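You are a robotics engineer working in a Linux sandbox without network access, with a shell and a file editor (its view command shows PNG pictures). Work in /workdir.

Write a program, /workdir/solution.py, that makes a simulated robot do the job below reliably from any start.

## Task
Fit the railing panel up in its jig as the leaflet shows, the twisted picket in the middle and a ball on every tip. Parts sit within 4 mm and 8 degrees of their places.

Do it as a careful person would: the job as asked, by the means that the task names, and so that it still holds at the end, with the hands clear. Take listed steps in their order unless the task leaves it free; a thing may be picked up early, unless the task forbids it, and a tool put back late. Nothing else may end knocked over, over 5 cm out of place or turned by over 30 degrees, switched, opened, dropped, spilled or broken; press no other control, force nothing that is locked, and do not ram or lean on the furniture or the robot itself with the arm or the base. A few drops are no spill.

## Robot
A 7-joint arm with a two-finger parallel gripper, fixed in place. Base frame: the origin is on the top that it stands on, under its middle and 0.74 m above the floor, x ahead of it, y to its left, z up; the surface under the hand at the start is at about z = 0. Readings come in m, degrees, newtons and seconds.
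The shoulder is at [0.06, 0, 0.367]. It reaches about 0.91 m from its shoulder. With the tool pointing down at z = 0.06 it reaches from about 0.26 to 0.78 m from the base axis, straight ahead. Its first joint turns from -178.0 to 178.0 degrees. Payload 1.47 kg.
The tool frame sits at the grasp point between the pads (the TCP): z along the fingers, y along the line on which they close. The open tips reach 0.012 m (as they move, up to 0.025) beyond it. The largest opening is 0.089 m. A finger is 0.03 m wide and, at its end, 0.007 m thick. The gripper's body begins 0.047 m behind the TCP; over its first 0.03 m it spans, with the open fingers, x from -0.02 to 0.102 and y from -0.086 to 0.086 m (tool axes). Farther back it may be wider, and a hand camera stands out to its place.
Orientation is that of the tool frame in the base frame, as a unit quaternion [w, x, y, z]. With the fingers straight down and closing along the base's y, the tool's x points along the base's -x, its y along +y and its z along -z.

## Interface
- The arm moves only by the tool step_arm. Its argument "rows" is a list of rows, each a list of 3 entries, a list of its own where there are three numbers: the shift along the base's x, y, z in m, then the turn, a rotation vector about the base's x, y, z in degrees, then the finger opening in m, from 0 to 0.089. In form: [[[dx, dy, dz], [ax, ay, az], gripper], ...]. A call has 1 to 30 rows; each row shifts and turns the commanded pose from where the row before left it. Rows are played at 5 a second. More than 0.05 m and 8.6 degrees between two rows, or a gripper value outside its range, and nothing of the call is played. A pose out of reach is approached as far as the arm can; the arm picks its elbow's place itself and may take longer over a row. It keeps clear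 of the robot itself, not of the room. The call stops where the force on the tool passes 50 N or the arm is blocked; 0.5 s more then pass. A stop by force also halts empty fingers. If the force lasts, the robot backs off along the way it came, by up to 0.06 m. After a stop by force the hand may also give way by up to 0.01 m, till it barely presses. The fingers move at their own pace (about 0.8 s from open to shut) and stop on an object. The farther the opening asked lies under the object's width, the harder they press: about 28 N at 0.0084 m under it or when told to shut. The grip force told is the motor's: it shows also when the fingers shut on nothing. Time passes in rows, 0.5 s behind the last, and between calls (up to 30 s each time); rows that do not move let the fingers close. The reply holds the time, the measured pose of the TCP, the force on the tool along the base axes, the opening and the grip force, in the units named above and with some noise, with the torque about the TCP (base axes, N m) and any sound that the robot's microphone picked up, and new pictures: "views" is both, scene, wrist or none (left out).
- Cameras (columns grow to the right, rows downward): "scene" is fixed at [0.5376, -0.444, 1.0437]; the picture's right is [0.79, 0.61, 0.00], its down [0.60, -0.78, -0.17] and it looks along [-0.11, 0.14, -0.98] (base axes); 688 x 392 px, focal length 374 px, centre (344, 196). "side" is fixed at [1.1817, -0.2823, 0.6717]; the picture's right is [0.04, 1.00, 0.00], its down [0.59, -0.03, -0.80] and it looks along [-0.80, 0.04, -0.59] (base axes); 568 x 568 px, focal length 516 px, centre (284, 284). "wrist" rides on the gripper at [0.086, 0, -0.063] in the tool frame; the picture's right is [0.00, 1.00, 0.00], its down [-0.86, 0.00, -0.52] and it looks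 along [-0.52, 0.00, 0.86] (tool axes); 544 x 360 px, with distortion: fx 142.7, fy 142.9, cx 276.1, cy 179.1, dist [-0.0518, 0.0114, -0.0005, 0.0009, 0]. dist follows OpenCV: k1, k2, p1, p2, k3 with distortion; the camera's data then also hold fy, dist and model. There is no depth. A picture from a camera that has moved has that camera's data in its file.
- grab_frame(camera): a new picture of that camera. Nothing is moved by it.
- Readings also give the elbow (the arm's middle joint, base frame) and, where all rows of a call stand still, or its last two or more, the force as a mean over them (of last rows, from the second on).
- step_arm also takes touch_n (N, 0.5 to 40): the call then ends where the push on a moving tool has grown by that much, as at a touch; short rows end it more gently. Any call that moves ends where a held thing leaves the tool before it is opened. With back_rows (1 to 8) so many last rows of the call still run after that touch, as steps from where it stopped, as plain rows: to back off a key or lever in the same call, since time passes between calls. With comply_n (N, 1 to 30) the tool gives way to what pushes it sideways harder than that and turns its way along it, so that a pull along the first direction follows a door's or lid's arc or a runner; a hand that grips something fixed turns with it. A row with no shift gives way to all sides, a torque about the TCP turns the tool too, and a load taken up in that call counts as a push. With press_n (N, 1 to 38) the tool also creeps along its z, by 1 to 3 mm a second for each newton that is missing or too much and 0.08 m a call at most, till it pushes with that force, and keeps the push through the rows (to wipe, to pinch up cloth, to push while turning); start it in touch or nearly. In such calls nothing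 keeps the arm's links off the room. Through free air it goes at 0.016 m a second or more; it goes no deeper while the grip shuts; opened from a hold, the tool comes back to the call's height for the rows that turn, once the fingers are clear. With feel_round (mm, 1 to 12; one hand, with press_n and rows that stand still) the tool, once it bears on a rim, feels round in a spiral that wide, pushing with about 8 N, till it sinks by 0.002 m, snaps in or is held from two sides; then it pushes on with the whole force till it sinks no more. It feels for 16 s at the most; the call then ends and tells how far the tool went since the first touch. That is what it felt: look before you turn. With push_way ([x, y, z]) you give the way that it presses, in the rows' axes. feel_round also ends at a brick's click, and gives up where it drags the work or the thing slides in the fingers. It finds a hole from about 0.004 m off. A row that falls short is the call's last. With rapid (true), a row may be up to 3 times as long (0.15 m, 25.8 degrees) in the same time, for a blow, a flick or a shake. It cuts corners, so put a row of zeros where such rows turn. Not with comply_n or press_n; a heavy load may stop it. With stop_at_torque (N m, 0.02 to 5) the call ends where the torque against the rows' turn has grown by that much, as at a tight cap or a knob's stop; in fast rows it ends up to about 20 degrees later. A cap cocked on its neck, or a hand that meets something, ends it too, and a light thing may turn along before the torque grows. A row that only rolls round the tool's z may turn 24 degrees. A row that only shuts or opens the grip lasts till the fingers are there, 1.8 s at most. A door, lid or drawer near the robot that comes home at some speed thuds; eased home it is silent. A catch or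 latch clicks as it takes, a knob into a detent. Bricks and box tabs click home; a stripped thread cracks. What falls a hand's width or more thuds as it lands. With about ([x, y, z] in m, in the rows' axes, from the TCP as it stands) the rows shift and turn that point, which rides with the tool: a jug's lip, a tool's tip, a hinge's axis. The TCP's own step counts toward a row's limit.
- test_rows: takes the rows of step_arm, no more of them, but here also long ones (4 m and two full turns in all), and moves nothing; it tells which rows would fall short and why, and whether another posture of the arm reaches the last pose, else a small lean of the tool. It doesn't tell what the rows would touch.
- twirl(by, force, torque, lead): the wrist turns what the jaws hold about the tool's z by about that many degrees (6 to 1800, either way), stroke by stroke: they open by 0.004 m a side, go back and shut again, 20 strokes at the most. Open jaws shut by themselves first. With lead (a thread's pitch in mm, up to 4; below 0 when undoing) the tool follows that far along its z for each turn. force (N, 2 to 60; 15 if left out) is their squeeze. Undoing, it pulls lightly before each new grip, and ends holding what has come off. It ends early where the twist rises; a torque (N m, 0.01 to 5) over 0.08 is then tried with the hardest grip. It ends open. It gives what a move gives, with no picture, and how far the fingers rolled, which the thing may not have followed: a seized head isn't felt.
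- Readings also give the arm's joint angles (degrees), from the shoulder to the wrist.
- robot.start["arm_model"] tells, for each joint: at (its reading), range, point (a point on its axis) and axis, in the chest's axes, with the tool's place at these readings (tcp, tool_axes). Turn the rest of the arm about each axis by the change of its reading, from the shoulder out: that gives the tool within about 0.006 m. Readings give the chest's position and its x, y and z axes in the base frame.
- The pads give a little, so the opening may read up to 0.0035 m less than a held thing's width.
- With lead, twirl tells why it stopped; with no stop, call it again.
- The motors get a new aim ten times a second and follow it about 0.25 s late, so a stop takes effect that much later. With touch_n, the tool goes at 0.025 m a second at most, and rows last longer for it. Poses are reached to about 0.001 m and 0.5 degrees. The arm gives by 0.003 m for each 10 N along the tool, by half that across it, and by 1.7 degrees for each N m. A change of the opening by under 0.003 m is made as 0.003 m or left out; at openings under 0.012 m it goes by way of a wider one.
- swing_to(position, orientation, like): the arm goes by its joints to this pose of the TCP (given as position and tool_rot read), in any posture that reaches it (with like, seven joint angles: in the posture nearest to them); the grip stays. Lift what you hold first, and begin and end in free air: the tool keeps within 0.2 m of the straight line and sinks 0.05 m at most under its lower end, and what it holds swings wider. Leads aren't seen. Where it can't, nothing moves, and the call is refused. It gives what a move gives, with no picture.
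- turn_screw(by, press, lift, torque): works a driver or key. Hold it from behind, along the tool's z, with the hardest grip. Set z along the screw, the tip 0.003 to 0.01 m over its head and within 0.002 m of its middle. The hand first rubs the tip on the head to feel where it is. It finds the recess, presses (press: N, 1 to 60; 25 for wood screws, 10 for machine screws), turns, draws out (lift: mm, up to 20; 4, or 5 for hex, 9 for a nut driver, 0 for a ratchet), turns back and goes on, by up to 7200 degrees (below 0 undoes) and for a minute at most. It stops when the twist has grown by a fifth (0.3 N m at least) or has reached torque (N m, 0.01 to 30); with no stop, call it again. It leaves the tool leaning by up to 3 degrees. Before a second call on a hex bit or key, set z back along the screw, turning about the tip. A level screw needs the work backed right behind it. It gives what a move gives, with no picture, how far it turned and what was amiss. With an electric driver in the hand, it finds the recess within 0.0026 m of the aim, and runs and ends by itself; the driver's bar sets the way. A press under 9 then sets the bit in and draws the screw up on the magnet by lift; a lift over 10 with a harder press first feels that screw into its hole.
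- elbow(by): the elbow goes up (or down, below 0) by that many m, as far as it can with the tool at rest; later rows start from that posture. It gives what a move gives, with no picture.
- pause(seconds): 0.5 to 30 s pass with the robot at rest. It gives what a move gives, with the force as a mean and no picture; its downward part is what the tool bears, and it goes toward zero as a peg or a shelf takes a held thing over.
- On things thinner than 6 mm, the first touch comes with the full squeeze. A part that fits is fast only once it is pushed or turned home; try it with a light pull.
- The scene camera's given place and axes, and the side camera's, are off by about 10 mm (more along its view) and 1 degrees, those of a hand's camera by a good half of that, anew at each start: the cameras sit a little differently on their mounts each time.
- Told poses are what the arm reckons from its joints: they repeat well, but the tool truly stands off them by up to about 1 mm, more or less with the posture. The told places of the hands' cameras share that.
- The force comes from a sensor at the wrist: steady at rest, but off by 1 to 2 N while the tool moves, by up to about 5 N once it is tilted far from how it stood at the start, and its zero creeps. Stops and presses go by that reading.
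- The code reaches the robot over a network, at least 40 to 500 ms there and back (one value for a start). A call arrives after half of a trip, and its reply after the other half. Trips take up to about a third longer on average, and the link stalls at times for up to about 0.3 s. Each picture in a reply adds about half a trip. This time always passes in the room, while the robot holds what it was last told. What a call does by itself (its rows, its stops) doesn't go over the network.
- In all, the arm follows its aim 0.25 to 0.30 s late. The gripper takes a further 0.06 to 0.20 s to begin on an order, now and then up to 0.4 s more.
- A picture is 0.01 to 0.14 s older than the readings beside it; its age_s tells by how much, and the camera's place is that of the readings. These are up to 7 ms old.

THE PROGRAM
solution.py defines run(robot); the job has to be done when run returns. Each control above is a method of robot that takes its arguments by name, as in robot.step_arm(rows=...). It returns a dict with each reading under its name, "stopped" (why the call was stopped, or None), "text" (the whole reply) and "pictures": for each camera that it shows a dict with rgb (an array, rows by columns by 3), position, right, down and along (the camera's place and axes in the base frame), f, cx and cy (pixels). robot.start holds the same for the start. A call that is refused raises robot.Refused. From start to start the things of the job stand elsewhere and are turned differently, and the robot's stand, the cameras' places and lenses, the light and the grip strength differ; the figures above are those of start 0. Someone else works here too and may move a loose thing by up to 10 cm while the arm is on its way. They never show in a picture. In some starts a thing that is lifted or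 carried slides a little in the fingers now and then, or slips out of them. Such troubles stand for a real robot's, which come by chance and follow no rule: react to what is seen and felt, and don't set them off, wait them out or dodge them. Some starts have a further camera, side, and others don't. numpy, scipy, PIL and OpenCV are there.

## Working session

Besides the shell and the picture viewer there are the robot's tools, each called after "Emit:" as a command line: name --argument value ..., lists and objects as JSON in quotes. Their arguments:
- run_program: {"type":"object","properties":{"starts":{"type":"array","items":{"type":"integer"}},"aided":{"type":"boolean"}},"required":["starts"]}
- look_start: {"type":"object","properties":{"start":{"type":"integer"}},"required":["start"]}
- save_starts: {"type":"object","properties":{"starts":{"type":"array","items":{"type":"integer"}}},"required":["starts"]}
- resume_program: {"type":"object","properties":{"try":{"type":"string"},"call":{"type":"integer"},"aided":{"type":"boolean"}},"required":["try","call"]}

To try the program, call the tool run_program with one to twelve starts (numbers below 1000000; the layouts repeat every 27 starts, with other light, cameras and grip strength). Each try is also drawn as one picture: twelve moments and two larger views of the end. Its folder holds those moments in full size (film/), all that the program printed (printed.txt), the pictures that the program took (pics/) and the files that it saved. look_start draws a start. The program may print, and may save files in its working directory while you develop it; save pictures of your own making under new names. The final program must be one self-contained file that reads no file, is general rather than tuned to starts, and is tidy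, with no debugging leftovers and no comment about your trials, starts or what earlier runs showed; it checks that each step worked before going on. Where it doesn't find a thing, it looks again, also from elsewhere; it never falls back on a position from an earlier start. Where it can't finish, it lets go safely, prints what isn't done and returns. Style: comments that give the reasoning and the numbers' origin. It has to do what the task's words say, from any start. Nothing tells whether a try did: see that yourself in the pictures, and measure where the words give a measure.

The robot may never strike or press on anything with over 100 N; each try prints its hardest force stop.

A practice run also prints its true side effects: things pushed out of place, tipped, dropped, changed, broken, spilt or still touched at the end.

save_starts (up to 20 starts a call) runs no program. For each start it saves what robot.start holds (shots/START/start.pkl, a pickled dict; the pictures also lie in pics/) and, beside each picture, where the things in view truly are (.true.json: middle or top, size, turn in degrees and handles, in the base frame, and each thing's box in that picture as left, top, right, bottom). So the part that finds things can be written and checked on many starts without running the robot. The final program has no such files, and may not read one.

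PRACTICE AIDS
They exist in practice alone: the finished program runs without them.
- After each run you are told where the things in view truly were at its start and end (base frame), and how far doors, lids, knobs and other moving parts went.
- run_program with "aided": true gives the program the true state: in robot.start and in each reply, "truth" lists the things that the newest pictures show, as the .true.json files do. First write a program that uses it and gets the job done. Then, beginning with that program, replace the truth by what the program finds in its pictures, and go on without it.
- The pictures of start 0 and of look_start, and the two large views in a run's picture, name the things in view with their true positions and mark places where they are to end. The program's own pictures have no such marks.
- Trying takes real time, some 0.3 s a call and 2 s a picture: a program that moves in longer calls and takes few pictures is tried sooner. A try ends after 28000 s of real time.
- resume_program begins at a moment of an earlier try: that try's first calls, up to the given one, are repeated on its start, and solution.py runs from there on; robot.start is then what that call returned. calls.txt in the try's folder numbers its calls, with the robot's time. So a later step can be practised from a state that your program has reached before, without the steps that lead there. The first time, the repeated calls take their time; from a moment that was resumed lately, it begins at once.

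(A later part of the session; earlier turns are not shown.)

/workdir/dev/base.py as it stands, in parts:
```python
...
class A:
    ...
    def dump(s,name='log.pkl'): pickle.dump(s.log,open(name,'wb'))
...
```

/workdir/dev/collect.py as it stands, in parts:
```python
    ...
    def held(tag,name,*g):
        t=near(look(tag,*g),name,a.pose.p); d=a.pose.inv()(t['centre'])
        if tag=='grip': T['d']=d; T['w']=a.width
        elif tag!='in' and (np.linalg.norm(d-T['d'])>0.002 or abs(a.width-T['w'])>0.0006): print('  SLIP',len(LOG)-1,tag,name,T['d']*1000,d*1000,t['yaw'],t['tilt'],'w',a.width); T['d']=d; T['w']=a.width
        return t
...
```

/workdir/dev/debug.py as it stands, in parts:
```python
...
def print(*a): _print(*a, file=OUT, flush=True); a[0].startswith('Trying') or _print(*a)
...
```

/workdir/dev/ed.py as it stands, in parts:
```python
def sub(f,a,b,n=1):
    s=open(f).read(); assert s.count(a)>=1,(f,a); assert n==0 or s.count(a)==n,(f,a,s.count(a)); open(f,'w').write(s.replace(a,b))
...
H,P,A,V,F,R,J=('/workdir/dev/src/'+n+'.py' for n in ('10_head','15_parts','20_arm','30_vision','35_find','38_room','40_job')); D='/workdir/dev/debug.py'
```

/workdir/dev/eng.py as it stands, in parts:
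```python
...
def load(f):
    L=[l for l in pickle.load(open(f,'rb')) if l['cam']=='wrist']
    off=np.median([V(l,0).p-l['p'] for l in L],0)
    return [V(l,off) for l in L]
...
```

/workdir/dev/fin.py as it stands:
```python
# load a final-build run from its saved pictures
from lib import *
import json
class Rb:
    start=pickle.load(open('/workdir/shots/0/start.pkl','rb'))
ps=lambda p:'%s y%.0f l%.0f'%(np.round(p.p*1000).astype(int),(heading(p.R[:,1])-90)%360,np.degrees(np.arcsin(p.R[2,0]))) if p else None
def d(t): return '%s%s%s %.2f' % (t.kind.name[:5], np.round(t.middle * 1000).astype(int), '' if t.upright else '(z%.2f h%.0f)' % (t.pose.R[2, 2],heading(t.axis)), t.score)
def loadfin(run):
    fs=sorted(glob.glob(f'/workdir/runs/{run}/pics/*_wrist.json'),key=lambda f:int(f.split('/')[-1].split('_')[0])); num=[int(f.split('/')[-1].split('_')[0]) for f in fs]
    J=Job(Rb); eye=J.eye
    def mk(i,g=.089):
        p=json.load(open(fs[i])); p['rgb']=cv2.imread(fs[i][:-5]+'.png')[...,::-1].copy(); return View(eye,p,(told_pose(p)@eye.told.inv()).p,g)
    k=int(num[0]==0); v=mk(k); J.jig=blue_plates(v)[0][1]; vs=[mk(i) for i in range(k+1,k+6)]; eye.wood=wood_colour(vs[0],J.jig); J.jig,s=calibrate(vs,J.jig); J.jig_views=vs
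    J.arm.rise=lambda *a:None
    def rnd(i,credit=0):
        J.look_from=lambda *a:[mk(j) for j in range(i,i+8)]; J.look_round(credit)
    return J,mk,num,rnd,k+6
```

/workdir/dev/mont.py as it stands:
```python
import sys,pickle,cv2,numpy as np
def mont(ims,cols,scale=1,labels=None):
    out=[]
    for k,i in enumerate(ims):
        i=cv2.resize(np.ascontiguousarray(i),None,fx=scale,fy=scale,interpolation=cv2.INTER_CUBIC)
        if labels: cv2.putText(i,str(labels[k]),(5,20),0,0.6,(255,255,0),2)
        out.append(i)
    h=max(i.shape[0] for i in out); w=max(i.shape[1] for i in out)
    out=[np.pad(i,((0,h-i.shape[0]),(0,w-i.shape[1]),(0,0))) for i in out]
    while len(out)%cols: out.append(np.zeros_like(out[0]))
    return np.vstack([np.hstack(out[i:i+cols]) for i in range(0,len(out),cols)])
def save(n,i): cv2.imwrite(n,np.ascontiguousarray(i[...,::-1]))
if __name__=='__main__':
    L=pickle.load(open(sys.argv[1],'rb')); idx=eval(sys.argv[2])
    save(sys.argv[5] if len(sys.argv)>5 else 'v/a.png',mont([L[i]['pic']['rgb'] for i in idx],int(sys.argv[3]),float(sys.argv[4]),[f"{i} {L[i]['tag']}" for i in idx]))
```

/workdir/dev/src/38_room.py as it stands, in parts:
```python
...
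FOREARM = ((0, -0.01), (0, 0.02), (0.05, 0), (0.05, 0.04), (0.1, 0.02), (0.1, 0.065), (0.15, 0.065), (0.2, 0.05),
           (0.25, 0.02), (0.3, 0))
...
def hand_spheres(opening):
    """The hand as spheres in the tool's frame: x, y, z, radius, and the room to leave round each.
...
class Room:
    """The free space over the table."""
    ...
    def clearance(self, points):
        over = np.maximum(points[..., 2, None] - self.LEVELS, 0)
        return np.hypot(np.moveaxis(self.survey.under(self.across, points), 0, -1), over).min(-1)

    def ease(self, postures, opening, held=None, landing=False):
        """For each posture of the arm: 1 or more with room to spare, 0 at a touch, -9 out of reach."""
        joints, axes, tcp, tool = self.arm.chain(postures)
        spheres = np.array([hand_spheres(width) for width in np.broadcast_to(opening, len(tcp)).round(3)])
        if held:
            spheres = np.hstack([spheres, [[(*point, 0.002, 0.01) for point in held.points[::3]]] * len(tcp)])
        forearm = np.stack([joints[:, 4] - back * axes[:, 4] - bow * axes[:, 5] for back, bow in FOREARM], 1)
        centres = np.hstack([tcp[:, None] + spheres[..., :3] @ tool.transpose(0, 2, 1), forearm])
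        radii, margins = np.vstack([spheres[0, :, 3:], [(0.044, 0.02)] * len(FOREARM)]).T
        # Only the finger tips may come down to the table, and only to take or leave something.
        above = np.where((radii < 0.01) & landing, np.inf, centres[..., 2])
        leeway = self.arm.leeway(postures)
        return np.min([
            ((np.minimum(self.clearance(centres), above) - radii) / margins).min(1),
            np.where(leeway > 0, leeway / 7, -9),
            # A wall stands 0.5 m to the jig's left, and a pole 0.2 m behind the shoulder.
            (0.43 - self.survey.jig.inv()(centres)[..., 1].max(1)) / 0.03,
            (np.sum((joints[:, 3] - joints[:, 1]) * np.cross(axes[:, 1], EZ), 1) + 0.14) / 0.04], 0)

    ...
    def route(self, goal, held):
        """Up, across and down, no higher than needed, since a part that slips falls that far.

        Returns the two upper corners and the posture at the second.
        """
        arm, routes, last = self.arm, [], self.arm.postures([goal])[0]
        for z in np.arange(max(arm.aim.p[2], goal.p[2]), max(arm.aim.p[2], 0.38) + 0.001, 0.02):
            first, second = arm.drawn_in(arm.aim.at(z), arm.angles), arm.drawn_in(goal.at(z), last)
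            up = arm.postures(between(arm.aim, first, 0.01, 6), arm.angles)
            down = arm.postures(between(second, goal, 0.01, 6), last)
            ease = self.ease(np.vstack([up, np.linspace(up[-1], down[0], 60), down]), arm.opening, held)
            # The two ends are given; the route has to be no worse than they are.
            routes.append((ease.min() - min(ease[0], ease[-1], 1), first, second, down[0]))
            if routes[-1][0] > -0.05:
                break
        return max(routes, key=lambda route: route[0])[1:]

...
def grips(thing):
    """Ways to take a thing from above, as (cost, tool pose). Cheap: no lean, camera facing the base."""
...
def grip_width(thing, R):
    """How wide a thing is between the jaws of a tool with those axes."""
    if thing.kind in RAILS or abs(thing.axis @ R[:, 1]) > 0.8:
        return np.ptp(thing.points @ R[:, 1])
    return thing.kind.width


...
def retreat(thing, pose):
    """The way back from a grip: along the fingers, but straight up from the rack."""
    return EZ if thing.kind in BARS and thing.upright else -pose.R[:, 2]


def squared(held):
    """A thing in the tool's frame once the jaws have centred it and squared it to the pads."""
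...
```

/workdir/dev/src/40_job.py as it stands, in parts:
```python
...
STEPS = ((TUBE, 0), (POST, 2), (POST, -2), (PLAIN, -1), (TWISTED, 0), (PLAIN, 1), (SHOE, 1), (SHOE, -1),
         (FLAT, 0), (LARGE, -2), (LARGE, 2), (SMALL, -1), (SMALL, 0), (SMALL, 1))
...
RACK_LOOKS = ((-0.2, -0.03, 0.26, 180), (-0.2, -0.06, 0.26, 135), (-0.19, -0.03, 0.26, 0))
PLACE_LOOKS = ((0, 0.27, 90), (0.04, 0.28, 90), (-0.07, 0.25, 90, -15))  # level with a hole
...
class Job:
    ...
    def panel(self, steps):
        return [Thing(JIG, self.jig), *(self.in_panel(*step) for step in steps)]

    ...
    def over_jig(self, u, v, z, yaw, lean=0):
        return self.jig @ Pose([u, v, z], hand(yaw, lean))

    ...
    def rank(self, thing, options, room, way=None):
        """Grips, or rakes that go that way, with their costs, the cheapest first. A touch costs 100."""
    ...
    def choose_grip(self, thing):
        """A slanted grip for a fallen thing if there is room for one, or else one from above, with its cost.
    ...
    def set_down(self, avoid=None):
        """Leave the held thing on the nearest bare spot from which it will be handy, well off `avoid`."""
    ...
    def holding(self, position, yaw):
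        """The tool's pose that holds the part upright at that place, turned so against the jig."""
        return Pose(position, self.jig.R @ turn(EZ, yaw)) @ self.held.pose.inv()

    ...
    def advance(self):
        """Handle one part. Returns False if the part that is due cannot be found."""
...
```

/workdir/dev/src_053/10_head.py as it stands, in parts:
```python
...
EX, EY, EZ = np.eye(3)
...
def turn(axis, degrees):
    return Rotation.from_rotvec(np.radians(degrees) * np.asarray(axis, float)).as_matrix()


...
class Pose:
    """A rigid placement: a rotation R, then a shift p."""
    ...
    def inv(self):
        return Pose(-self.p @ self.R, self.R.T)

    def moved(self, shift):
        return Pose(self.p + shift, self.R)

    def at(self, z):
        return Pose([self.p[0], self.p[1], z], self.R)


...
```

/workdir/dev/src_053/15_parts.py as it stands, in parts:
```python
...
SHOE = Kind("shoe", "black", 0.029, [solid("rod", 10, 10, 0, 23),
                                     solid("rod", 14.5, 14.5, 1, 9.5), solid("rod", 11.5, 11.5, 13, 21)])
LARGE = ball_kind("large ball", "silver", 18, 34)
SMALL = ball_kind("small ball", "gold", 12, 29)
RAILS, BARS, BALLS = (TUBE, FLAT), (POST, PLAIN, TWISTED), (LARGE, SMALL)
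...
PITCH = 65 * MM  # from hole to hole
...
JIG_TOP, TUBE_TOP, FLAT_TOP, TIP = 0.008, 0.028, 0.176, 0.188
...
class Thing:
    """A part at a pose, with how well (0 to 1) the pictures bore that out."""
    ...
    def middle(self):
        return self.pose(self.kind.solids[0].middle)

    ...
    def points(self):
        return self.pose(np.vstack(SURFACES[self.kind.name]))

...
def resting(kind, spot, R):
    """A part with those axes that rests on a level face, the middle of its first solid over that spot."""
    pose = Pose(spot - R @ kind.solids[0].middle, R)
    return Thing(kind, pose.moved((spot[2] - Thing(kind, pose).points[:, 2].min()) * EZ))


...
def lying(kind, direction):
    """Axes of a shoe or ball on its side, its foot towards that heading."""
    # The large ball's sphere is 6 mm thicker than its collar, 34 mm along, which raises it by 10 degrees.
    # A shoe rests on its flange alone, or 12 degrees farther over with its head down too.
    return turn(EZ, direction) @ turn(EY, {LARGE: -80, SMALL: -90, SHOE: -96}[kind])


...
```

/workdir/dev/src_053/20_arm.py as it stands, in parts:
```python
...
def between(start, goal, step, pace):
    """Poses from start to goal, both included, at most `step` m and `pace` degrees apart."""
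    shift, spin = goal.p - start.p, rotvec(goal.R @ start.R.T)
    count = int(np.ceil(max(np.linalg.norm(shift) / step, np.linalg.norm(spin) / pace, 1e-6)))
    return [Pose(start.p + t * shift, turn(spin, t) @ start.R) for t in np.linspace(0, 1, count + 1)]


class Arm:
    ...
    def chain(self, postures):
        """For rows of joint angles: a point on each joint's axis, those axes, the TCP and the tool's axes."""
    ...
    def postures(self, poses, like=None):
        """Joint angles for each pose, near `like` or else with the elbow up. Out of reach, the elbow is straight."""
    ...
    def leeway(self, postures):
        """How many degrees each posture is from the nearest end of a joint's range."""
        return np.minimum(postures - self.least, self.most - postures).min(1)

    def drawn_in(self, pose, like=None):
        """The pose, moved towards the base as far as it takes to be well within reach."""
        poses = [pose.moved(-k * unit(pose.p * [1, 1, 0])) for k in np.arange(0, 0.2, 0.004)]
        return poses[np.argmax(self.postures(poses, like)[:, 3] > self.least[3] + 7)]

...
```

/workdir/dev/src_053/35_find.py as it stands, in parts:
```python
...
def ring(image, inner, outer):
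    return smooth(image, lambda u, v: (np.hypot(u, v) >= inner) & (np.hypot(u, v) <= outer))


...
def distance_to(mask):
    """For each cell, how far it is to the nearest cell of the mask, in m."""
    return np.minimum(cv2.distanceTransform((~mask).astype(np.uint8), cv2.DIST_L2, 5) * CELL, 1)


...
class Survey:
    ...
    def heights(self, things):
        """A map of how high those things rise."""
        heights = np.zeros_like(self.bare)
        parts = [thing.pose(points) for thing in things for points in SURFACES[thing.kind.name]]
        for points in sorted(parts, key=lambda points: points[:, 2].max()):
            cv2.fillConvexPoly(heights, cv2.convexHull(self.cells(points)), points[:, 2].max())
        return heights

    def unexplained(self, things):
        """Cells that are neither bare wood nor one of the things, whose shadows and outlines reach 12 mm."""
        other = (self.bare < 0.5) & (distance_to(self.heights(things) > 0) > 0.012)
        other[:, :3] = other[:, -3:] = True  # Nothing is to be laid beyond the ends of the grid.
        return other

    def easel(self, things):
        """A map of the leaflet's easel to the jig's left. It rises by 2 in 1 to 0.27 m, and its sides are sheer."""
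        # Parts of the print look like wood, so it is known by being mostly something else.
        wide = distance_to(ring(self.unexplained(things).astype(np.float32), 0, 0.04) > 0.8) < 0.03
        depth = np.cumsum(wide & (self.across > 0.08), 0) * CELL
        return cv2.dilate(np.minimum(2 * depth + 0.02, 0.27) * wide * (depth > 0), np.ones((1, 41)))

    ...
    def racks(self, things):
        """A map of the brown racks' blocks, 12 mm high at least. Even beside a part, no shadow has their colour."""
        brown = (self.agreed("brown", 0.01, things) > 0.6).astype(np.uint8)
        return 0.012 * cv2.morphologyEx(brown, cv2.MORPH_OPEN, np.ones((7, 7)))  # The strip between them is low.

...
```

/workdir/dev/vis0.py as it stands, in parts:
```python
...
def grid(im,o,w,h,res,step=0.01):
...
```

```bash
cd /workdir/dev && export OMP_NUM_THREADS=1 && cat lib.py | head -30; cat > t91.py <<'E'
from fin import *
J,mk,num,rnd,k=loadfin('062_start250')
rnd(k)
J.fitted=set(STEPS[:9])
rnd(86)
print([d(t) for t in J.loose])
th=min([t for t in J.loose if t.kind is LARGE],key=lambda t:t.middle[0])
room=J.room(without=th)
for c,p in J.rank(th,grips(th),room)[:8]: 
    q=J.arm.postures([p]); print(round(c),ps(p),q.round(0),J.arm.leeway(q))
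c,p=J.choose_grip(th); print(c,ps(p))
pickle.dump((J.jig.p,J.jig.R,J.eye.mount.p,J.eye.mount.R,J.eye.wood),open('/tmp/cal250.pkl','wb'))
E
python3 t91.py
```

```text
import glob,pickle,sys,time
sys.path.insert(0,'/workdir/dev')
from mont import mont,save
for f in sorted(glob.glob('/workdir/dev/src/*.py')): exec(compile(open(f).read(),f,'exec'))
np.set_printoptions(suppress=True,linewidth=170,precision=1)
KINDS={'tube':TUBE,'flat':FLAT,'post':POST,'plain':PLAIN,'twisted':TWISTED,'shoe':SHOE,'large':LARGE,'small':SMALL}
def truth(l):
    out=[]
    for t in l['truth']:
        for k,K in KINDS.items():
            if k in t['name']:
                c=np.array(t['centre'],float)
                if K in(SHOE,LARGE,SMALL) and t['tilt']<20: c[2]-=t['size'][2]/2
                th=Thing(K,Pose(c,turn(EZ,t['yaw']))); th.t=t; out.append(th)
    return out
def loadrun(run,cal=True):
    L=pickle.load(open(f'/workdir/runs/{run}/log.pkl','rb')); eye=Eye(Pose(L[0]['p'],L[0]['R']),L[0]['pic'])
    mk=lambda l: View(eye,l['pic'],l['p'],l['g'])
    v=mk(L[0]); jig=blue_plates(v)[0][1]; eye.wood=wood_colour(v,jig); j0=jig
    if cal: jig,s=calibrate([mk(l) for l in L if l['tag'] in('survey','cal')][:11],jig); print(run,'jig',j0.p*1000,jig.p*1000,'%.2f'%heading(jig.R[:,0]),'mount',(eye.mount.p-eye.told.p)*1000,rotvec(eye.mount.R@eye.told.R.T)*10,'sup %.2f'%s)
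    return L,mk,eye,jig
def draw(v,things,sc=3,held=False,box=None,r=2):
    im=cv2.resize(np.clip(v.data['rgb']*(170/v.eye.wood.max())*(0.6+0.4*v.clear[...,None]),0,255).astype(np.uint8),None,fx=sc,fy=sc,interpolation=cv2.INTER_CUBIC); al=[]
    for t in things:
        P,uv,n=silhouette(v,t.kind,(v.eye.mount if held else v.camera).inv()@t.pose); al.append(uv)
        for a in uv: cv2.circle(im,tuple(((a+.5)*sc-.5).round().astype(int)),1,(0,255,0),-1)
    if box=='auto':
        c=np.clip(v.pixels((v.eye.mount if held else v.camera).inv()(things[0].middle)),40,[500,320]).astype(int); box=(c[0]-40,c[1]-40,c[0]+40,c[1]+40)
    return im[box[1]*sc:box[3]*sc,box[0]*sc:box[2]*sc] if box else im
RUNS=['018_start1','018_start9','021_start20','021_start12','021_start5','021_start23']
['small[ 761 -152   29] 1.08', 'small[ 660 -182   29] 1.08', 'large[ 231 -168   18](z0.17 h-120) 1.05', 'small[ 530 -365   29] 0.99', 'large[ 570 -164   34] 0.97']
186 [ 231 -168   28] y210 l-20 [[-39.  20.  -2. 159. -66.  20.  -6.]] [9.4]
195 [ 234 -166   37] y210 l-20 [[-38.  17.  -2. 160. -61.  21.  -9.]] [8.3]
238 [ 235 -160   28] y150 l-20 [[-40.  21.  -1. 156.  -9.  23.  -3.]] [12.]
252 [ 238 -162   37] y150 l-20 [[-40.  18.  -1. 156.  -8.  25.  -3.]] [12.]
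267 [ 233 -165   37] y225 l-20 [[-39.  17.  -1. 161. -77.  20.  -9.]] [7.5]
283 [ 231 -168   28] y225 l-20 [[-40.  19.  -1. 159. -82.  20.  -5.]] [8.9]
284 [ 231 -168   28] y90 l-20 [[-50.  20.   2. 157.  35.  22.   6.]] [10.9]
290 [ 230 -171   37] y75 l-20 [[-52.  17.   2. 159.  46.  22.   9.]] [9.4]
185.62413688036935 [ 231 -168   28] y210 l-20
```

```bash
cd /workdir && cat > solution.py <<'E'
import numpy as np
def run(robot):
    s = robot.start
    for k in ('time','position','tool_rot','joint angles','elbow','grip_width','wrist_force','stopped','text'):
        print(k, s.get(k))
    robot.step_arm(rows=[[[0,0,0],[0,0,0],0.024]], views='both')
E
echo ok
```

```text
ok
```

Emit:
resume_program --try "062_start250" --call 376

```text
start 250: the program ran to its end; ended at 749 s after 1 calls; force stops 0; side effects: rl ball4 is still touched; picture: runs/063_start250/film.png
truly, at the start (base frame, m): punched tube rail middle [0.385, -0.352, 0.01], turned -9.0 degrees; punched flat rail middle [0.512, -0.455, 0.016], turned 0.0 degrees; end post middle [0.17, -0.374, 0.098], turned 0.0 degrees; end post middle [0.17, -0.324, 0.098], turned 0.0 degrees; plain picket middle [0.17, -0.274, 0.094], turned 0.0 degrees; twisted picket middle [0.17, -0.224, 0.094], turned 0.0 degrees; plain picket middle [0.17, -0.174, 0.094], turned 0.0 degrees; cast picket shoe middle [0.578, -0.387, 0.012], turned -5.0 degrees; cast picket shoe middle [0.646, -0.235, 0.012], turned 17.0 degrees; large ball finial middle [0.664, -0.288, 0.026], turned 2.0 degrees; small ball finial middle [0.601, -0.336, 0.02], turned -10.0 degrees; small ball finial middle [0.761, -0.152, 0.02], turned 16.0 degrees; small ball finial middle [0.66, -0.182, 0.02], turned 37.0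 degrees; large ball finial middle [0.762, -0.296, 0.026], turned -35.0 degrees
truly, at the end (base frame, m): punched tube rail middle [0.43, -0.264, 0.018], turned 0.0 degrees; punched flat rail middle [0.43, -0.264, 0.172], turned 0.0 degrees; end post middle [0.3, -0.264, 0.098], turned 0.0 degrees; end post middle [0.56, -0.264, 0.098], turned 0.0 degrees; plain picket middle [0.495, -0.264, 0.098], turned 1.0 degrees; twisted picket middle [0.43, -0.264, 0.098], turned 0.0 degrees; plain picket middle [0.365, -0.264, 0.098], turned 2.0 degrees; cast picket shoe middle [0.365, -0.264, 0.04], turned -87.0 degrees; cast picket shoe middle [0.495, -0.264, 0.04], turned -89.0 degrees; large ball finial middle [0.57, -0.164, 0.026], turned -4.0 degrees; small ball finial middle [0.53, -0.364, 0.02], turned 4.0 degrees; small ball finial middle [0.761, -0.152, 0.02], turned 16.0 degrees; small ball finial middle [0.66, -0.182, 0.02], turned 37.0 degrees; large ball finial middle [0.246, -0.154, 0.157], turned -43.0 degrees; leaflet middle [0.442, 0.021, 0.133], turned -10.0 degrees
time 747.4
position [0.2408, -0.1612, 0.1698]
tool_rot [0.044, 0.95, 0.261, -0.167]
joint angles [-25.1, -19.5, -4.7, 165.1, -25.6, 47.7, -40.4]
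elbow [0.0141, 0.017, 0.6609]
grip_width 0.0356
wrist_force [-0.2, -0.6, -2.6]
stopped None
text time: 747.4
position: [0.2408, -0.1612, 0.1698]
tool_rot: [0.044, 0.95, 0.261, -0.167]
wrist_force: [-0.2, -0.6, -2.6]
wrist_torque: [0.06, 0.01, -0.02]
grip_width: 0.0356
finger_force: 28.1
joint angles: [-25.1, -19.5, -4.7, 165.1, -25.6, 47.7, -40.4]
elbow: [0.0141, 0.017, 0.6609]
joints allow a turn about the tool's z of: [270.0, -140.0]
chest position: [0.0, 0.0001, 0.3671]
chest axes: [[1.0, 0.0, 0.0], [0.0, 1.0, 0.0], [0.0, 0.0, 1.0]]
```

```bash
cd /workdir/dev && export OMP_NUM_THREADS=1 && cat > t92.py <<'E'
from fin import *
J,mk,num,rnd,k=loadfin('062_start250')
rnd(k)
J.fitted=set(STEPS[:9])
rnd(86)
th=min([t for t in J.loose if t.kind is LARGE],key=lambda t:t.middle[0])
c,p=J.choose_grip(th)
J.loose.remove(th)
pickle.dump(dict(jig=(J.jig.p,J.jig.R),clutter=J.clutter,loose=[(t.kind.name,t.pose.p,t.pose.R) for t in J.loose],th=(th.pose.p,th.pose.R),p=(p.p,p.R)),open('/tmp/s250.pkl','wb'))
a=J.arm
a.aim=a.pose=p.moved(0.04*retreat(th,p)); a.angles=a.postures([a.aim])[0]; a.opening=0.024; a.width=0.0356
J.held=squared(Thing(LARGE,p.inv()@th.pose))
class Stop(Exception): pass
def cruise(goal):
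    global G; G=goal; raise Stop
J.cruise=cruise
try: J.set_down()
except Stop: pass
print(ps(G))
self=J.room(); arm=a; goal=G; held=J.held; last=arm.postures([goal])[0]
for z in np.arange(max(arm.aim.p[2], goal.p[2]), max(arm.aim.p[2], 0.38) + 0.001, 0.02):
    first, second = arm.drawn_in(arm.aim.at(z), arm.angles), arm.drawn_in(goal.at(z), last)
    up = arm.postures(between(arm.aim, first, 0.01, 6), arm.angles)
    down = arm.postures(between(second, goal, 0.01, 6), last)
    e=[self.ease(q,arm.opening,held) for q in (up,np.linspace(up[-1], down[0], 60),down)]
    print('%.2f'%z,np.array([e[0][0],*[x.min() for x in e],e[2][-1]]).round(2),up[-1].round(0),down[0].round(0))
E
python3 t92.py; python3 -c "
import pickle;s=pickle.load(open('/workdir/shots/0/start.pkl','rb'));print(s['arm_model']['range'])"
```

```text
[ 270 -384   67] y210 l-18
0.07 [-1.2 -1.2 -3.   2.7  2.7] [-34.   8.  -1. 163. -47.  25. -20.] [-55.  27.  -2. 131. -39.  29. -51.]
0.09 [-1.2 -1.2 -3.   2.7  2.7] [-33.   2.  -1. 164. -40.  29. -26.] [-55.  23.  -1. 132. -37.  31. -54.]
0.11 [-1.2 -1.2 -2.3  2.7  2.7] [-31.  -3.  -1. 165. -34.  33. -31.] [-54.  20.  -1. 133. -34.  33. -56.]
0.13 [-1.2 -1.2 -1.8  2.7  2.7] [-30.  -9.  -1. 166. -30.  37. -35.] [-54.  17.  -1. 133. -32.  36. -58.]
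0.15 [-1.2 -1.2 -1.7  2.7  2.7] [-29. -14.  -1. 165. -27.  42. -38.] [-54.  14.  -1. 133. -30.  39. -61.]
0.17 [-1.2 -1.2 -1.5  2.7  2.7] [-28. -19.  -1. 165. -24.  47. -41.] [-53.  11.  -1. 133. -28.  41. -63.]
0.19 [-1.2 -1.2 -0.6  2.7  2.7] [-27. -23.  -1. 164. -22.  52. -43.] [-53.   8.  -1. 133. -27.  44. -64.]
0.21 [-1.2 -1.2 -0.1  2.7  2.7] [-27. -26.  -1. 163. -21.  56. -44.] [-53.   6.  -1. 132. -25.  47. -66.]
0.23 [-1.2 -1.2  1.   2.7  2.7] [-26. -29.  -1. 161. -20.  61. -46.] [-52.   4.  -1. 131. -24.  50. -67.]
0.25 [-1.2 -1.2  0.7  2.7  2.7] [-25. -32.  -1. 159. -19.  65. -47.] [-52.   2.  -2. 130. -23.  53. -69.]
0.27 [-1.2 -1.2  0.5  2.7  2.7] [-25. -34.  -1. 157. -19.  69. -48.] [-52.  -0.  -2. 128. -22.  56. -70.]
0.29 [-1.2 -1.2  0.3  2.7  2.7] [-25. -36.  -1. 155. -18.  73. -49.] [-51.  -2.  -2. 127. -22.  59. -71.]
0.31 [-1.2 -1.2  0.1  2.7  2.7] [-24. -37.  -1. 152. -18.  77. -50.] [-51.  -3.  -2. 125. -21.  62. -72.]
0.33 [-1.2 -1.2  0.   2.7  2.7] [-24. -38.  -1. 150. -17.  81. -51.] [-51.  -4.  -2. 123. -20.  66. -73.]
0.35 [-1.2 -1.2 -0.1  2.7  2.7] [-24. -39.  -1. 147. -17.  84. -51.] [-51.  -5.  -2. 121. -20.  69. -74.]
0.37 [-1.2 -1.2 -0.1  2.7  2.7] [-23. -39.  -1. 144. -17.  87. -52.] [-50.  -6.  -2. 118. -20.  72. -75.]
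[[-175.0, 175.0], [-116.0, 118.0], [-175.0, 175.0], [-3.0, 181.0], [-175.0, 175.0], [-95.0, 178.0], [-175.0, 175.0]]
```

```bash
cd /workdir/dev && export OMP_NUM_THREADS=1 && cat >> t92.py <<'E'
def why(room,q,opening,held=None):
    joints, axes, tcp, tool = room.arm.chain(q[None])
    sp=hand_spheres(round(opening,3))
    if held: sp=np.vstack([sp,[(*p,.002,.01) for p in held.points[::3]]])
    fo=np.array([joints[0,4]-b*axes[0,4]-w*axes[0,5] for b,w in FOREARM])
    c=np.vstack([tcp[0]+sp[:,:3]@tool[0].T,fo]); r,m=np.vstack([sp[:,3:],[(.044,.02)]*len(FOREARM)]).T
    e=(room.clearance(c)-r)/m
    for i in np.argsort(e)[:4]: print('  ',i,len(sp),(c[i]*1000).round(),r[i],'%.2f'%e[i],(sp[i,:3]*1000).round() if i<len(sp) else 'fore')
why(self,a.angles,0.024,held); why(self,a.postures([p])[0],0.052)
H=np.maximum(J.clutter,J.survey.heights(J.panel(J.fitted)+J.loose))
im=cv2.applyColorMap(np.clip(H/0.2*255,0,255).astype(np.uint8),cv2.COLORMAP_JET)
cv2.imwrite('/tmp/a.png',cv2.resize(im,None,fx=2,fy=2,interpolation=0)); print(J.survey.grid[0,0],J.survey.grid[-1,-1])
E
python3 t92.py | tail -10; grep -n "def clutter" -A48 src/35_find.py
```

```text
0.37 [-1.2 -1.2 -0.1  2.7  2.7] [-23. -39.  -1. 144. -17.  87. -52.] [-50.  -6.  -2. 118. -20.  72. -75.]
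   1 86 [ 223. -153.   61.] 0.005 -1.25 [-10. -17.   9.]
   0 86 [ 221. -155.   51.] 0.004 -1.00 [-10. -16.  19.]
   2 86 [ 226. -150.   72.] 0.006 -1.00 [-10. -18.  -3.]
   3 86 [ 229. -150.   48.] 0.004 -0.30 [  0. -16.  19.]
   0 34 [ 203. -149.   17.] 0.004 -0.50 [-10. -30.  15.]
   1 34 [ 206. -147.   26.] 0.005 -0.25 [-10. -31.   5.]
   2 34 [ 209. -144.   38.] 0.006 0.00 [-10. -32.  -7.]
   9 34 [ 221. -134.   51.] 0.014 0.25 [  0. -34. -25.]
[-0.  -0.6 -0. ] [ 1.   0.2 -0. ]
254:    def clutter(self, things):
255-        """A map of how high all else may rise: what is not bare wood, the higher the wider it is."""
256-        # To the jig's right the table ends, and nothing stands there.
257-        heights = np.minimum(1.5 * distance_to(~self.unexplained(things)), np.where(self.across < -0.2, 0.02, 0.27))
258-        return np.maximum(heights * (heights > 0.005), self.easel(things))
259-
260-    def racks(self, things):
261-        """A map of the brown racks' blocks, 12 mm high at least. Even beside a part, no shadow has their colour."""
262-        brown = (self.agreed("brown", 0.01, things) > 0.6).astype(np.uint8)
263-        return 0.012 * cv2.morphologyEx(brown, cv2.MORPH_OPEN, np.ones((7, 7)))  # The strip between them is low.
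264-
265-    def layers(self, colour, z, others=()):
266-        """For each view, that colour at that height over each cell, and whether the view shows it."""
267-        places = [view.project(self.grid + z * EZ).astype(np.float32) for view in self.views]
268-        others = [other for other in others if other.kind is not JIG]
269-        return (np.array([sample(view.colours[colour], uv) for view, uv in zip(self.views, places)]),
270-                np.array([sample(view.clear_of(others), uv) for view, uv in zip(self.views, places)]))
271-
272-    def agreed(self, colour, z, others):
273-        values, seen = self.layers(colour, z, others)
274-        return (values * seen).sum(0) / np.maximum(seen.sum(0), 1.5)
275-
276-    def nearest_views(self, point):
277-        showing = [view for view in self.views if view.shows(point)]
278-        return sorted(showing, key=lambda view: np.linalg.norm(view.camera.p - point))[:4]
279-
280-    def still_there(self, thing, things):
281-        """A thing that was found before, with a score that is 0 if it has gone."""
282-        others = [other for other in things if other is not thing and other.kind is not JIG]
283-        seen = refit(self.nearest_views(thing.middle), thing, others, (2, 1.5, 1.5))
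284-        # Having been there counts for it.
285-        thing.score = (seen.score + 0.08) * (np.linalg.norm(seen.middle - thing.middle) < 0.004)
286-        return thing
287-
288-    def fittings(self, kind, others):
289-        """Shoes or balls: spots of their colour and size that hide the wood and have it round them."""
290-        radius = kind.width / 2
291-        layers = [self.agreed(kind.colour, z, others) for z in (max(kind.solids[0].middle[2], 0.018), radius)]
292-        spot = np.maximum(*(ring(layer, 0, 0.7 * radius) - 1.5 * ring(layer, radius + 0.008, radius + 0.016)
293-                            for layer in layers))
294-        known = self.heights(others)
295-        around = ring(np.maximum(self.bare, known > 0), radius + 0.006, radius + 0.014)
296-        score = spot * (1 - 0.5 * ring(self.bare, 0, 0.006)) * ramp(around, 0.1, 0.7) * (known < 0.01)
297-        # The jig is searched apart, or its white lettering would crowd out a silver ball on the table.
298-        cells = peaks(score * (known == 0), 0.25, 0.028, 5) + peaks(score * (known > 0), 0.25, 0.028, 3)
299-        spots = [self.grid[cell] + known[cell] * EZ for cell in cells]
300-        others = [other for other in others if other.kind is not JIG]
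301-        return [fit_small(self.nearest_views(spot), kind, spot, others) for spot in spots
302-                if len(self.nearest_views(spot)) > 1]
```

View /tmp/a.png

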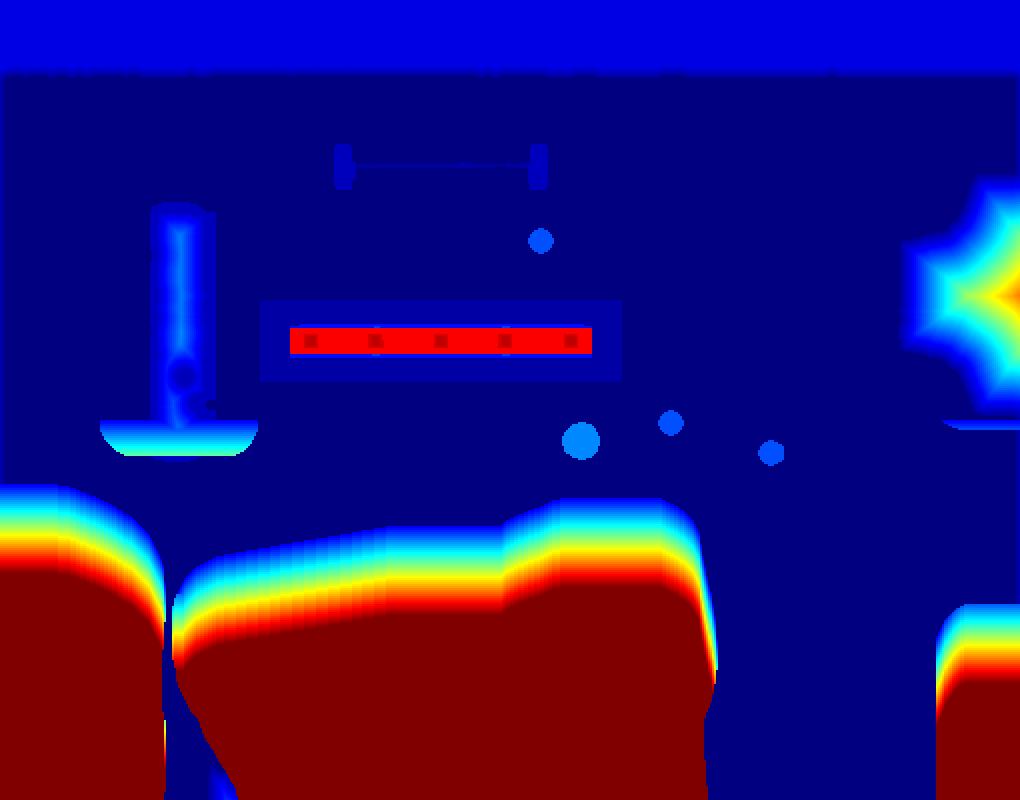

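```bash
cd /workdir/dev && sed -n 195,258p src/35_find.py
```

```text
    def led_by(first):
        chosen = []
        for thing in (first, *found):
            if (sum(alike(other.kind) is alike(thing.kind) for other in chosen) < wanted[alike(thing.kind)]
                    and not any(clash(other, thing) for other in chosen)):
                chosen.append(thing)
        return chosen

    # By the squares, two doubtful things do not outweigh one that is sure.
    return max(map(led_by, found), key=lambda chosen: sum(thing.score ** 2 for thing in chosen), default=[])


class Survey:
    """The table as several views agree on it, on a grid in the jig's frame.

    A place at the right height looks the same from everywhere; at a wrong height the views differ.
    """

    CORNER, FAR_CORNER = np.array([-0.44, -0.34]), np.array([0.58, 0.46])  # all that is in reach

    def __init__(self, views, jig):
        self.views, self.jig = views, jig
        along, self.across = np.meshgrid(*(np.arange(*ends, CELL) for ends in zip(self.CORNER, self.FAR_CORNER)))
        self.grid = jig(np.dstack([along, self.across, 0 * along]))
        wood, seen = self.layers("wood", 0)
        self.bare = (wood * seen).max(0)

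    def cells(self, points):
        """The column and row of the cell under each point."""
        cells = np.round((self.jig.inv()(points)[..., :2] - self.CORNER) / CELL).astype(np.int32)
        return np.clip(cells, 0, np.array(self.bare.shape[::-1], np.int32) - 1)

    def under(self, maps, points):
        """The values of a map, or of a stack of maps, under the points."""
        columns, rows = np.moveaxis(self.cells(points), -1, 0)
        return maps[..., rows, columns]

    def heights(self, things):
        """A map of how high those things rise."""
        heights = np.zeros_like(self.bare)
        parts = [thing.pose(points) for thing in things for points in SURFACES[thing.kind.name]]
        for points in sorted(parts, key=lambda points: points[:, 2].max()):
            cv2.fillConvexPoly(heights, cv2.convexHull(self.cells(points)), points[:, 2].max())
        return heights

    def unexplained(self, things):
        """Cells that are neither bare wood nor one of the things, whose shadows and outlines reach 12 mm."""
        other = (self.bare < 0.5) & (distance_to(self.heights(things) > 0) > 0.012)
        other[:, :3] = other[:, -3:] = True  # Nothing is to be laid beyond the ends of the grid.
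        return other

    def easel(self, things):
        """A map of the leaflet's easel to the jig's left. It rises by 2 in 1 to 0.27 m, and its sides are sheer."""
        # Parts of the print look like wood, so it is known by being mostly something else.
        wide = distance_to(ring(self.unexplained(things).astype(np.float32), 0, 0.04) > 0.8) < 0.03
        depth = np.cumsum(wide & (self.across > 0.08), 0) * CELL
        return cv2.dilate(np.minimum(2 * depth + 0.02, 0.27) * wide * (depth > 0), np.ones((1, 41)))

    def clutter(self, things):
        """A map of how high all else may rise: what is not bare wood, the higher the wider it is."""
        # To the jig's right the table ends, and nothing stands there.
        heights = np.minimum(1.5 * distance_to(~self.unexplained(things)), np.where(self.across < -0.2, 0.02, 0.27))
        return np.maximum(heights * (heights > 0.005), self.easel(things))
```

```bash
cd /workdir/dev && export OMP_NUM_THREADS=1 && cp -r src src_062 && cat ed.py && python3 - <<'E'
from ed import *
sub(F,'''        # Parts of the print look like wood, so it is known by being mostly something else.
        wide = distance_to(ring(self.unexplained(things).astype(np.float32), 0, 0.04) > 0.8) < 0.03
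''','''        # Parts of the print look like wood, so it is known by being mostly something else, and not a brown rack.
        other = self.unexplained(things) & (self.racks(things) == 0)
        wide = distance_to(ring(other.astype(np.float32), 0, 0.04) > 0.8) < 0.03
''')
sub(R,'''            ease = self.ease(np.vstack([up, np.linspace(up[-1], down[0], 60), down]), arm.opening, held)
            # The two ends are given; the route has to be no worse than they are.
            routes.append((ease.min() - min(ease[0], ease[-1], 1), first, second, down[0]))
''','''            rising, crossing, sinking = (self.ease(leg, arm.opening, held)
                                         for leg in (up, np.linspace(up[-1], down[0], 60), down))
            # The two ends are given: a tight one excuses its own leg, but the fast swing needs half its margins.
            need = np.clip(min(rising[0], sinking[-1]), 0.5, 1)
            spare = min(rising.min() - min(rising[0], need), crossing.min() - need,
                        sinking.min() - min(sinking[-1], need))
            routes.append((spare, first, second, down[0]))
''')
sub(R,'''            np.where(leeway > 0, leeway / 7, -9),
''','''            np.where(landing & (leeway <= 0), -9, leeway / 7),
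''')
E
grep -n "ease(" src/*.py; sed -n 44,64p src/38_room.py
cat > t93.py <<'E'
from fin import *
ims=[]
for run,i,n in [('062_start250',86,9),('062_start250',7,0),('062_start249',7,0),('062_start251',7,0),('062_start253',7,0),('062_start254',7,0)]:
    J,mk,num,rnd,k=loadfin(run); rnd(k)
    if n: J.fitted=set(STEPS[:n]); rnd(i)
    S=J.survey; th=J.panel(J.fitted)+J.loose
    new=S.easel(th); r=S.racks; S.racks=lambda t:0*new; old=S.easel(th)
    print(run,(old-new>0.005).sum(),(new-old>0.005).sum())
    ims+=[cv2.applyColorMap(np.clip(H/0.2*255,0,255).astype(np.uint8),cv2.COLORMAP_JET)[...,::-1] for H in (np.maximum(old,r(th)*3),new)]
save('/tmp/a.png',mont(ims,4,0.7,list(range(len(ims)))))
E
python3 t93.py
```

```text
def sub(f,a,b,n=1):
    s=open(f).read(); assert s.count(a)>=1,(f,a); assert n==0 or s.count(a)==n,(f,a,s.count(a)); open(f,'w').write(s.replace(a,b))
def cut(f,a,b,new):
    s=open(f).read(); i=s.index(a); j=s.index(b,i) if b else len(s); open(f,'w').write(s[:i]+new+s[j:])
H,P,A,V,F,R,J=('/workdir/dev/src/'+n+'.py' for n in ('10_head','15_parts','20_arm','30_vision','35_find','38_room','40_job')); D='/workdir/dev/debug.py'
src/38_room.py:45:    def ease(self, postures, opening, held=None, landing=False):
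src/38_room.py:69:            ease = np.minimum(ease, self.ease(postures, opening, landing=True))
src/38_room.py:82:            rising, crossing, sinking = (self.ease(leg, arm.opening, held)
src/40_job.py:346:    def release(self):
src/40_job.py:396:        self.release()
src/40_job.py:514:        self.release()

    def ease(self, postures, opening, held=None, landing=False):
        """For each posture of the arm: 1 or more with room to spare, 0 at a touch, -9 out of reach."""
        joints, axes, tcp, tool = self.arm.chain(postures)
        spheres = np.array([hand_spheres(width) for width in np.broadcast_to(opening, len(tcp)).round(3)])
        if held:
            spheres = np.hstack([spheres, [[(*point, 0.002, 0.01) for point in held.points[::3]]] * len(tcp)])
        forearm = np.stack([joints[:, 4] - back * axes[:, 4] - bow * axes[:, 5] for back, bow in FOREARM], 1)
        centres = np.hstack([tcp[:, None] + spheres[..., :3] @ tool.transpose(0, 2, 1), forearm])
        radii, margins = np.vstack([spheres[0, :, 3:], [(0.044, 0.02)] * len(FOREARM)]).T
        # Only the finger tips may come down to the table, and only to take or leave something.
        above = np.where((radii < 0.01) & landing, np.inf, centres[..., 2])
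        leeway = self.arm.leeway(postures)
        return np.min([
            ((np.minimum(self.clearance(centres), above) - radii) / margins).min(1),
            np.where(landing & (leeway <= 0), -9, leeway / 7),
            # A wall stands 0.5 m to the jig's left, and a pole 0.2 m behind the shoulder.
            (0.43 - self.survey.jig.inv()(centres)[..., 1].max(1)) / 0.03,
            (np.sum((joints[:, 3] - joints[:, 1]) * np.cross(axes[:, 1], EZ), 1) + 0.14) / 0.04], 0)

    def ease_along(self, paths, opening):
062_start250 1501 0
062_start250 0 0
062_start249 78 0
062_start251 0 0
062_start253 0 0
062_start254 186 0
```

View /tmp/a.png

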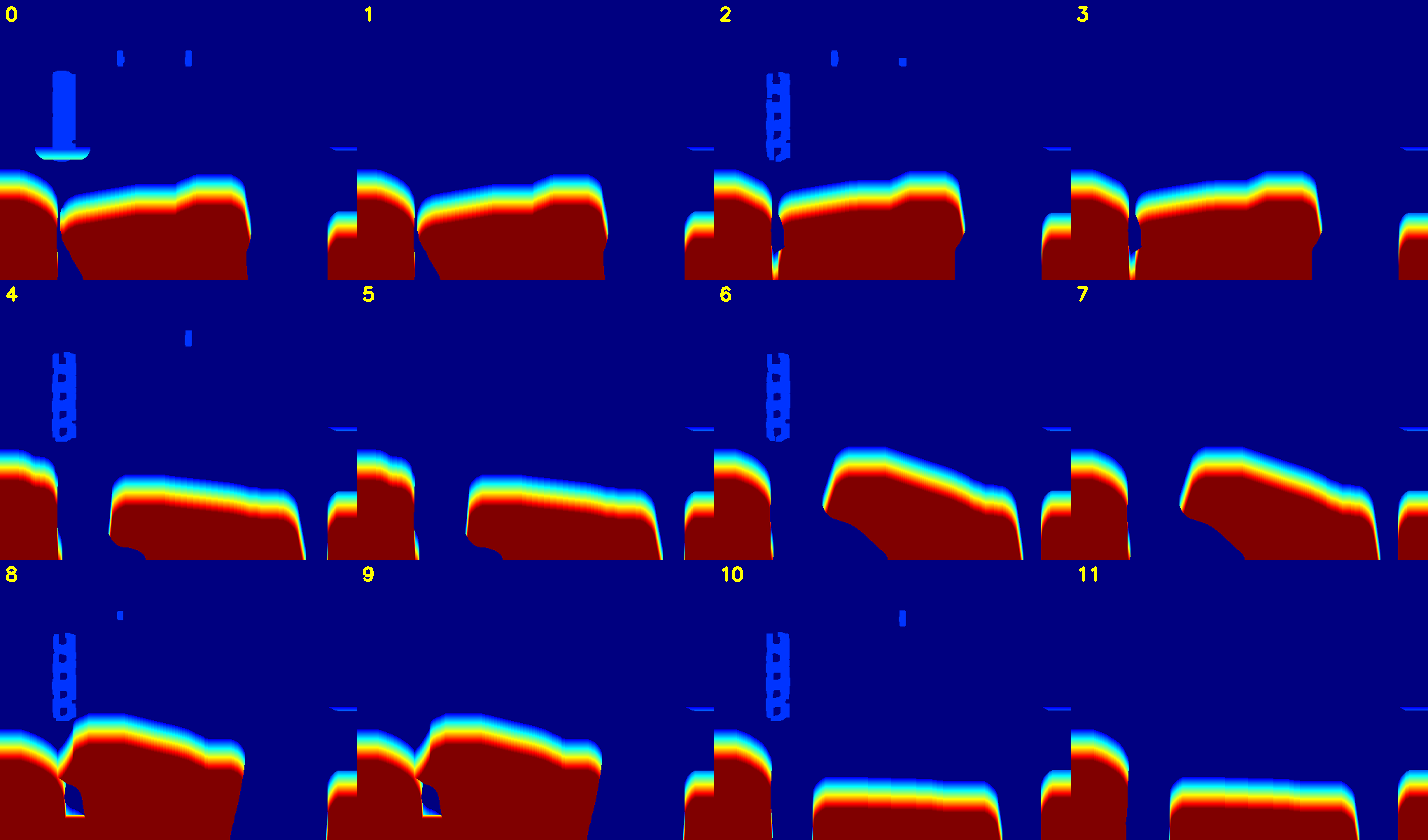

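```bash
cd /workdir/dev && export OMP_NUM_THREADS=1 && python3 - <<'E'
from ed import *
sub(R,'''"""For each posture of the arm: 1 or more with room to spare, 0 at a touch, -9 out of reach."""''','''"""For each posture of the arm: 1 or more with room to spare, 0 at a touch, -9 for a landing out of reach."""''')
E
cat > dry.py <<'E'
from fin import *
def dry(J,log=True):
    a=J.arm
    def go(*goals,**o):
        for g in goals:
            a.angles=a.postures(between(a.aim,g,0.03,10),a.angles)[-1]; a.aim=a.pose=g
    def swing(goal,posture=None,stride=45):
        a.angles=a.postures([goal])[0] if posture is None else posture; a.aim=a.pose=goal
    def feel(shift,force,step=0,**o):
        who=sys._getframe(1).f_code.co_name
        go(a.aim.moved(shift*{'fetch':1,'set_down':.6}.get(who,.8))); return True
    a.go,a.swing,a.feel=go,swing,feel
    def jaws(o,**k): a.opening=a.width=float(np.clip(o,0,.089))
    a.jaws=jaws
    J.view=lambda:None; J.track=lambda v,t,p,whole=True:(t,p); J.measure=lambda:True; J.check_hold=lambda:None; J.note_turning=lambda:False
    def identify(thing,known):
        grip=a.pose.inv()@thing.pose
        if thing.kind in BARS and grip.R[2,2]>0: grip=grip@Pose(R=turn(EY,180))
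        h=squared(Thing(thing.kind,grip)); a.width=grip_width(h,np.eye(3)); return h
    J.identify=identify
    def fit_round(goal,_):
        tip=Pose(goal).at(TIP).p; J.cruise(J.holding(tip+0.065*EZ,30)); go(J.holding(tip-(.03 if J.held.kind is SHOE else .012)*EZ,90)); return True
    J.fit_round=fit_round
    def inspect(step,fallen=False):
        a.opening=.06; J.cruise(J.over_jig(PITCH*step[1],*PLACE_LOOKS[0]))
    J.inspect=inspect; J.look_round=lambda credit=0:None
    a.aim=a.pose=J.over_jig(*RACK_LOOKS[-1]); a.angles=a.postures([a.aim])[0]
def old_route(self,goal,held):
    arm, routes, last = self.arm, [], self.arm.postures([goal])[0]
    for z in np.arange(max(arm.aim.p[2], goal.p[2]), max(arm.aim.p[2], 0.38) + 0.001, 0.02):
        first, second = arm.drawn_in(arm.aim.at(z), arm.angles), arm.drawn_in(goal.at(z), last)
        up = arm.postures(between(arm.aim, first, 0.01, 6), arm.angles)
        down = arm.postures(between(second, goal, 0.01, 6), last)
        ease = self.ease(np.vstack([up, np.linspace(up[-1], down[0], 60), down]), arm.opening, held)
        routes.append((ease.min() - min(ease[0], ease[-1], 1), first, second, down[0],ease[0],ease[-1],ease[len(up):len(up)+60].min()))
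        if routes[-1][0] > -0.05: break
    return max(routes, key=lambda route: route[0])
_route=Room.route; N=Counter()
def route(self,goal,held):
    o=old_route(self,goal,held); n=_route(self,goal,held); N['all']+=1
    c=self.ease(np.linspace(self.arm.postures(between(self.arm.aim,n[0],.01,6),self.arm.angles)[-1],n[2],60),self.arm.opening,held).min()
    if abs(o[1].p[2]-n[0].p[2])>.001 or c<.45:
        print('  ',held and held.kind.name,ps(self.arm.aim),'->',ps(goal),'old z%.3f ends %.1f %.1f cross %.1f'%(o[1].p[2],*o[4:]),'new z%.3f cross %.1f'%(n[0].p[2],c),flush=True)
    return n
Room.route=route
if __name__=='__main__':
  for run in sys.argv[1:]:
    J,mk,num,rnd,k=loadfin(run); rnd(k); dry(J); print(run,len(J.loose))
    for _ in range(30):
        if not J.open_steps: break
        try: J.advance()
        except Mishap as m: print('MISHAP',m); break
    print('left',len(J.open_steps),N)
E
time python3 dry.py 062_start250 062_start249 062_start253 062_start254
```

```text
062_start250 14
left 0 Counter({'all': 50})
062_start249 14
left 0 Counter({'all': 94})
062_start253 14
left 0 Counter({'all': 140})
062_start254 14
left 0 Counter({'all': 186})
real	2m27.592s
user	2m27.583s
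sys	0m0.628s
```

```bash
cd /workdir/dev && export OMP_NUM_THREADS=1 && cat > dry2.py <<'E'
from dry import *
import dry as DD
run=sys.argv[1]; rng=np.random.default_rng(int(sys.argv[2]))
J,mk,num,rnd,k=loadfin(run); rnd(k); J.fitted=set(STEPS[:9]); rnd(int(sys.argv[3])); dry(J)
base=[t for t in J.loose if t.upright]
for trial in range(int(sys.argv[4])):
    kind=[LARGE,SMALL][trial%2]; J.fitted=set(STEPS[:9 if kind is LARGE else 12]); J.loose=[t for t in base if t.kind is not kind]; J.failures=[]; J.spots_used=[]; J.held=J.laid=None
    room=J.room()
    while True:
        s=np.array([rng.uniform(.18,.72),rng.uniform(-.48,-.08),0])
        if room.clearance(s[None])[0]>0.02: break
    t=resting(kind,s,lying(kind,rng.uniform(0,360))); J.loose.append(t); print(trial,d(t),flush=True)
    J.arm.aim=J.arm.pose=J.over_jig(*RACK_LOOKS[-1]); J.arm.angles=J.arm.postures([J.arm.aim])[0]
    J.rake=lambda t:(print('   rake'),False)[1]
    n=len(J.fitted)
    for i in range(4):
        try: J.advance()
        except Mishap as m: print('   MISHAP',m); break
        if len(J.fitted)>n: break
    else: print('   NOT DONE')
E
time timeout 500 python3 dry2.py 062_start250 1 86 40
```

```text
0 large[ 456 -100   18](z0.17 h-128) 1.00
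   large ball [ 456 -100   73] y82 l0 -> [ 449 -365   73] y30 l-2 old z0.213 ends -0.2 3.2 cross -0.2 new z0.233 cross 1.2
1 small[ 692 -355   12](z0.00 h-28) 1.00
2 large[ 627 -316   18](z0.17 h18) 1.00
3 small[ 471 -348   12](z0.00 h104) 1.00
4 large[ 290 -375   18](z0.17 h90) 1.00
5 small[710 -95  12](z0.00 h81) 1.00
6 large[ 472 -369   18](z0.17 h-122) 1.00
7 small[ 704 -274   12](z0.00 h-138) 1.00
8 large[ 517 -169   18](z0.17 h41) 1.00
9 small[ 675 -464   12](z0.00 h10) 1.00
10 large[ 526 -139   18](z0.17 h33) 1.00
11 small[ 320 -144   12](z0.00 h3) 1.00
12 large[ 456 -179   18](z0.17 h-127) 1.00
13 small[ 623 -207   12](z0.00 h103) 1.00
14 large[ 283 -159   18](z0.17 h-111) 1.00
15 small[ 224 -138   12](z0.00 h130) 1.00
16 large[ 653 -291   18](z0.17 h-81) 1.00
17 small[ 332 -394   12](z0.00 h50) 1.00
18 large[ 663 -311   18](z0.17 h32) 1.00
19 small[ 676 -149   12](z0.00 h139) 1.00
20 large[ 595 -395   18](z0.17 h119) 1.00
21 small[ 269 -330   12](z0.00 h-66) 1.00
22 large[ 553 -409   18](z0.17 h-37) 1.00
23 small[ 522 -328   12](z0.00 h81) 1.00
24 large[ 648 -227   18](z0.17 h112) 1.00
25 small[ 311 -377   12](z0.00 h-154) 1.00
26 large[ 319 -175   18](z0.17 h71) 1.00
27 small[ 249 -330   12](z0.00 h-28) 1.00
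28 large[ 497 -144   18](z0.17 h82) 1.00
29 small[ 290 -366   12](z0.00 h-67) 1.00
30 large[ 705 -170   18](z0.17 h105) 1.00
31 small[ 676 -204   12](z0.00 h0) 1.00
32 large[ 295 -427   18](z0.17 h2) 1.00
33 small[ 604 -362   12](z0.00 h97) 1.00
34 large[ 701 -319   18](z0.17 h-74) 1.00
35 small[ 637 -430   12](z0.00 h84) 1.00
36 large[ 305 -144   18](z0.17 h-40) 1.00
37 small[ 706 -230   12](z0.00 h70) 1.00
38 large[ 462 -356   18](z0.17 h-38) 1.00
39 small[ 688 -400   12](z0.00 h176) 1.00
real	4m3.293s
user	3m57.575s
sys	0m1.386s
```

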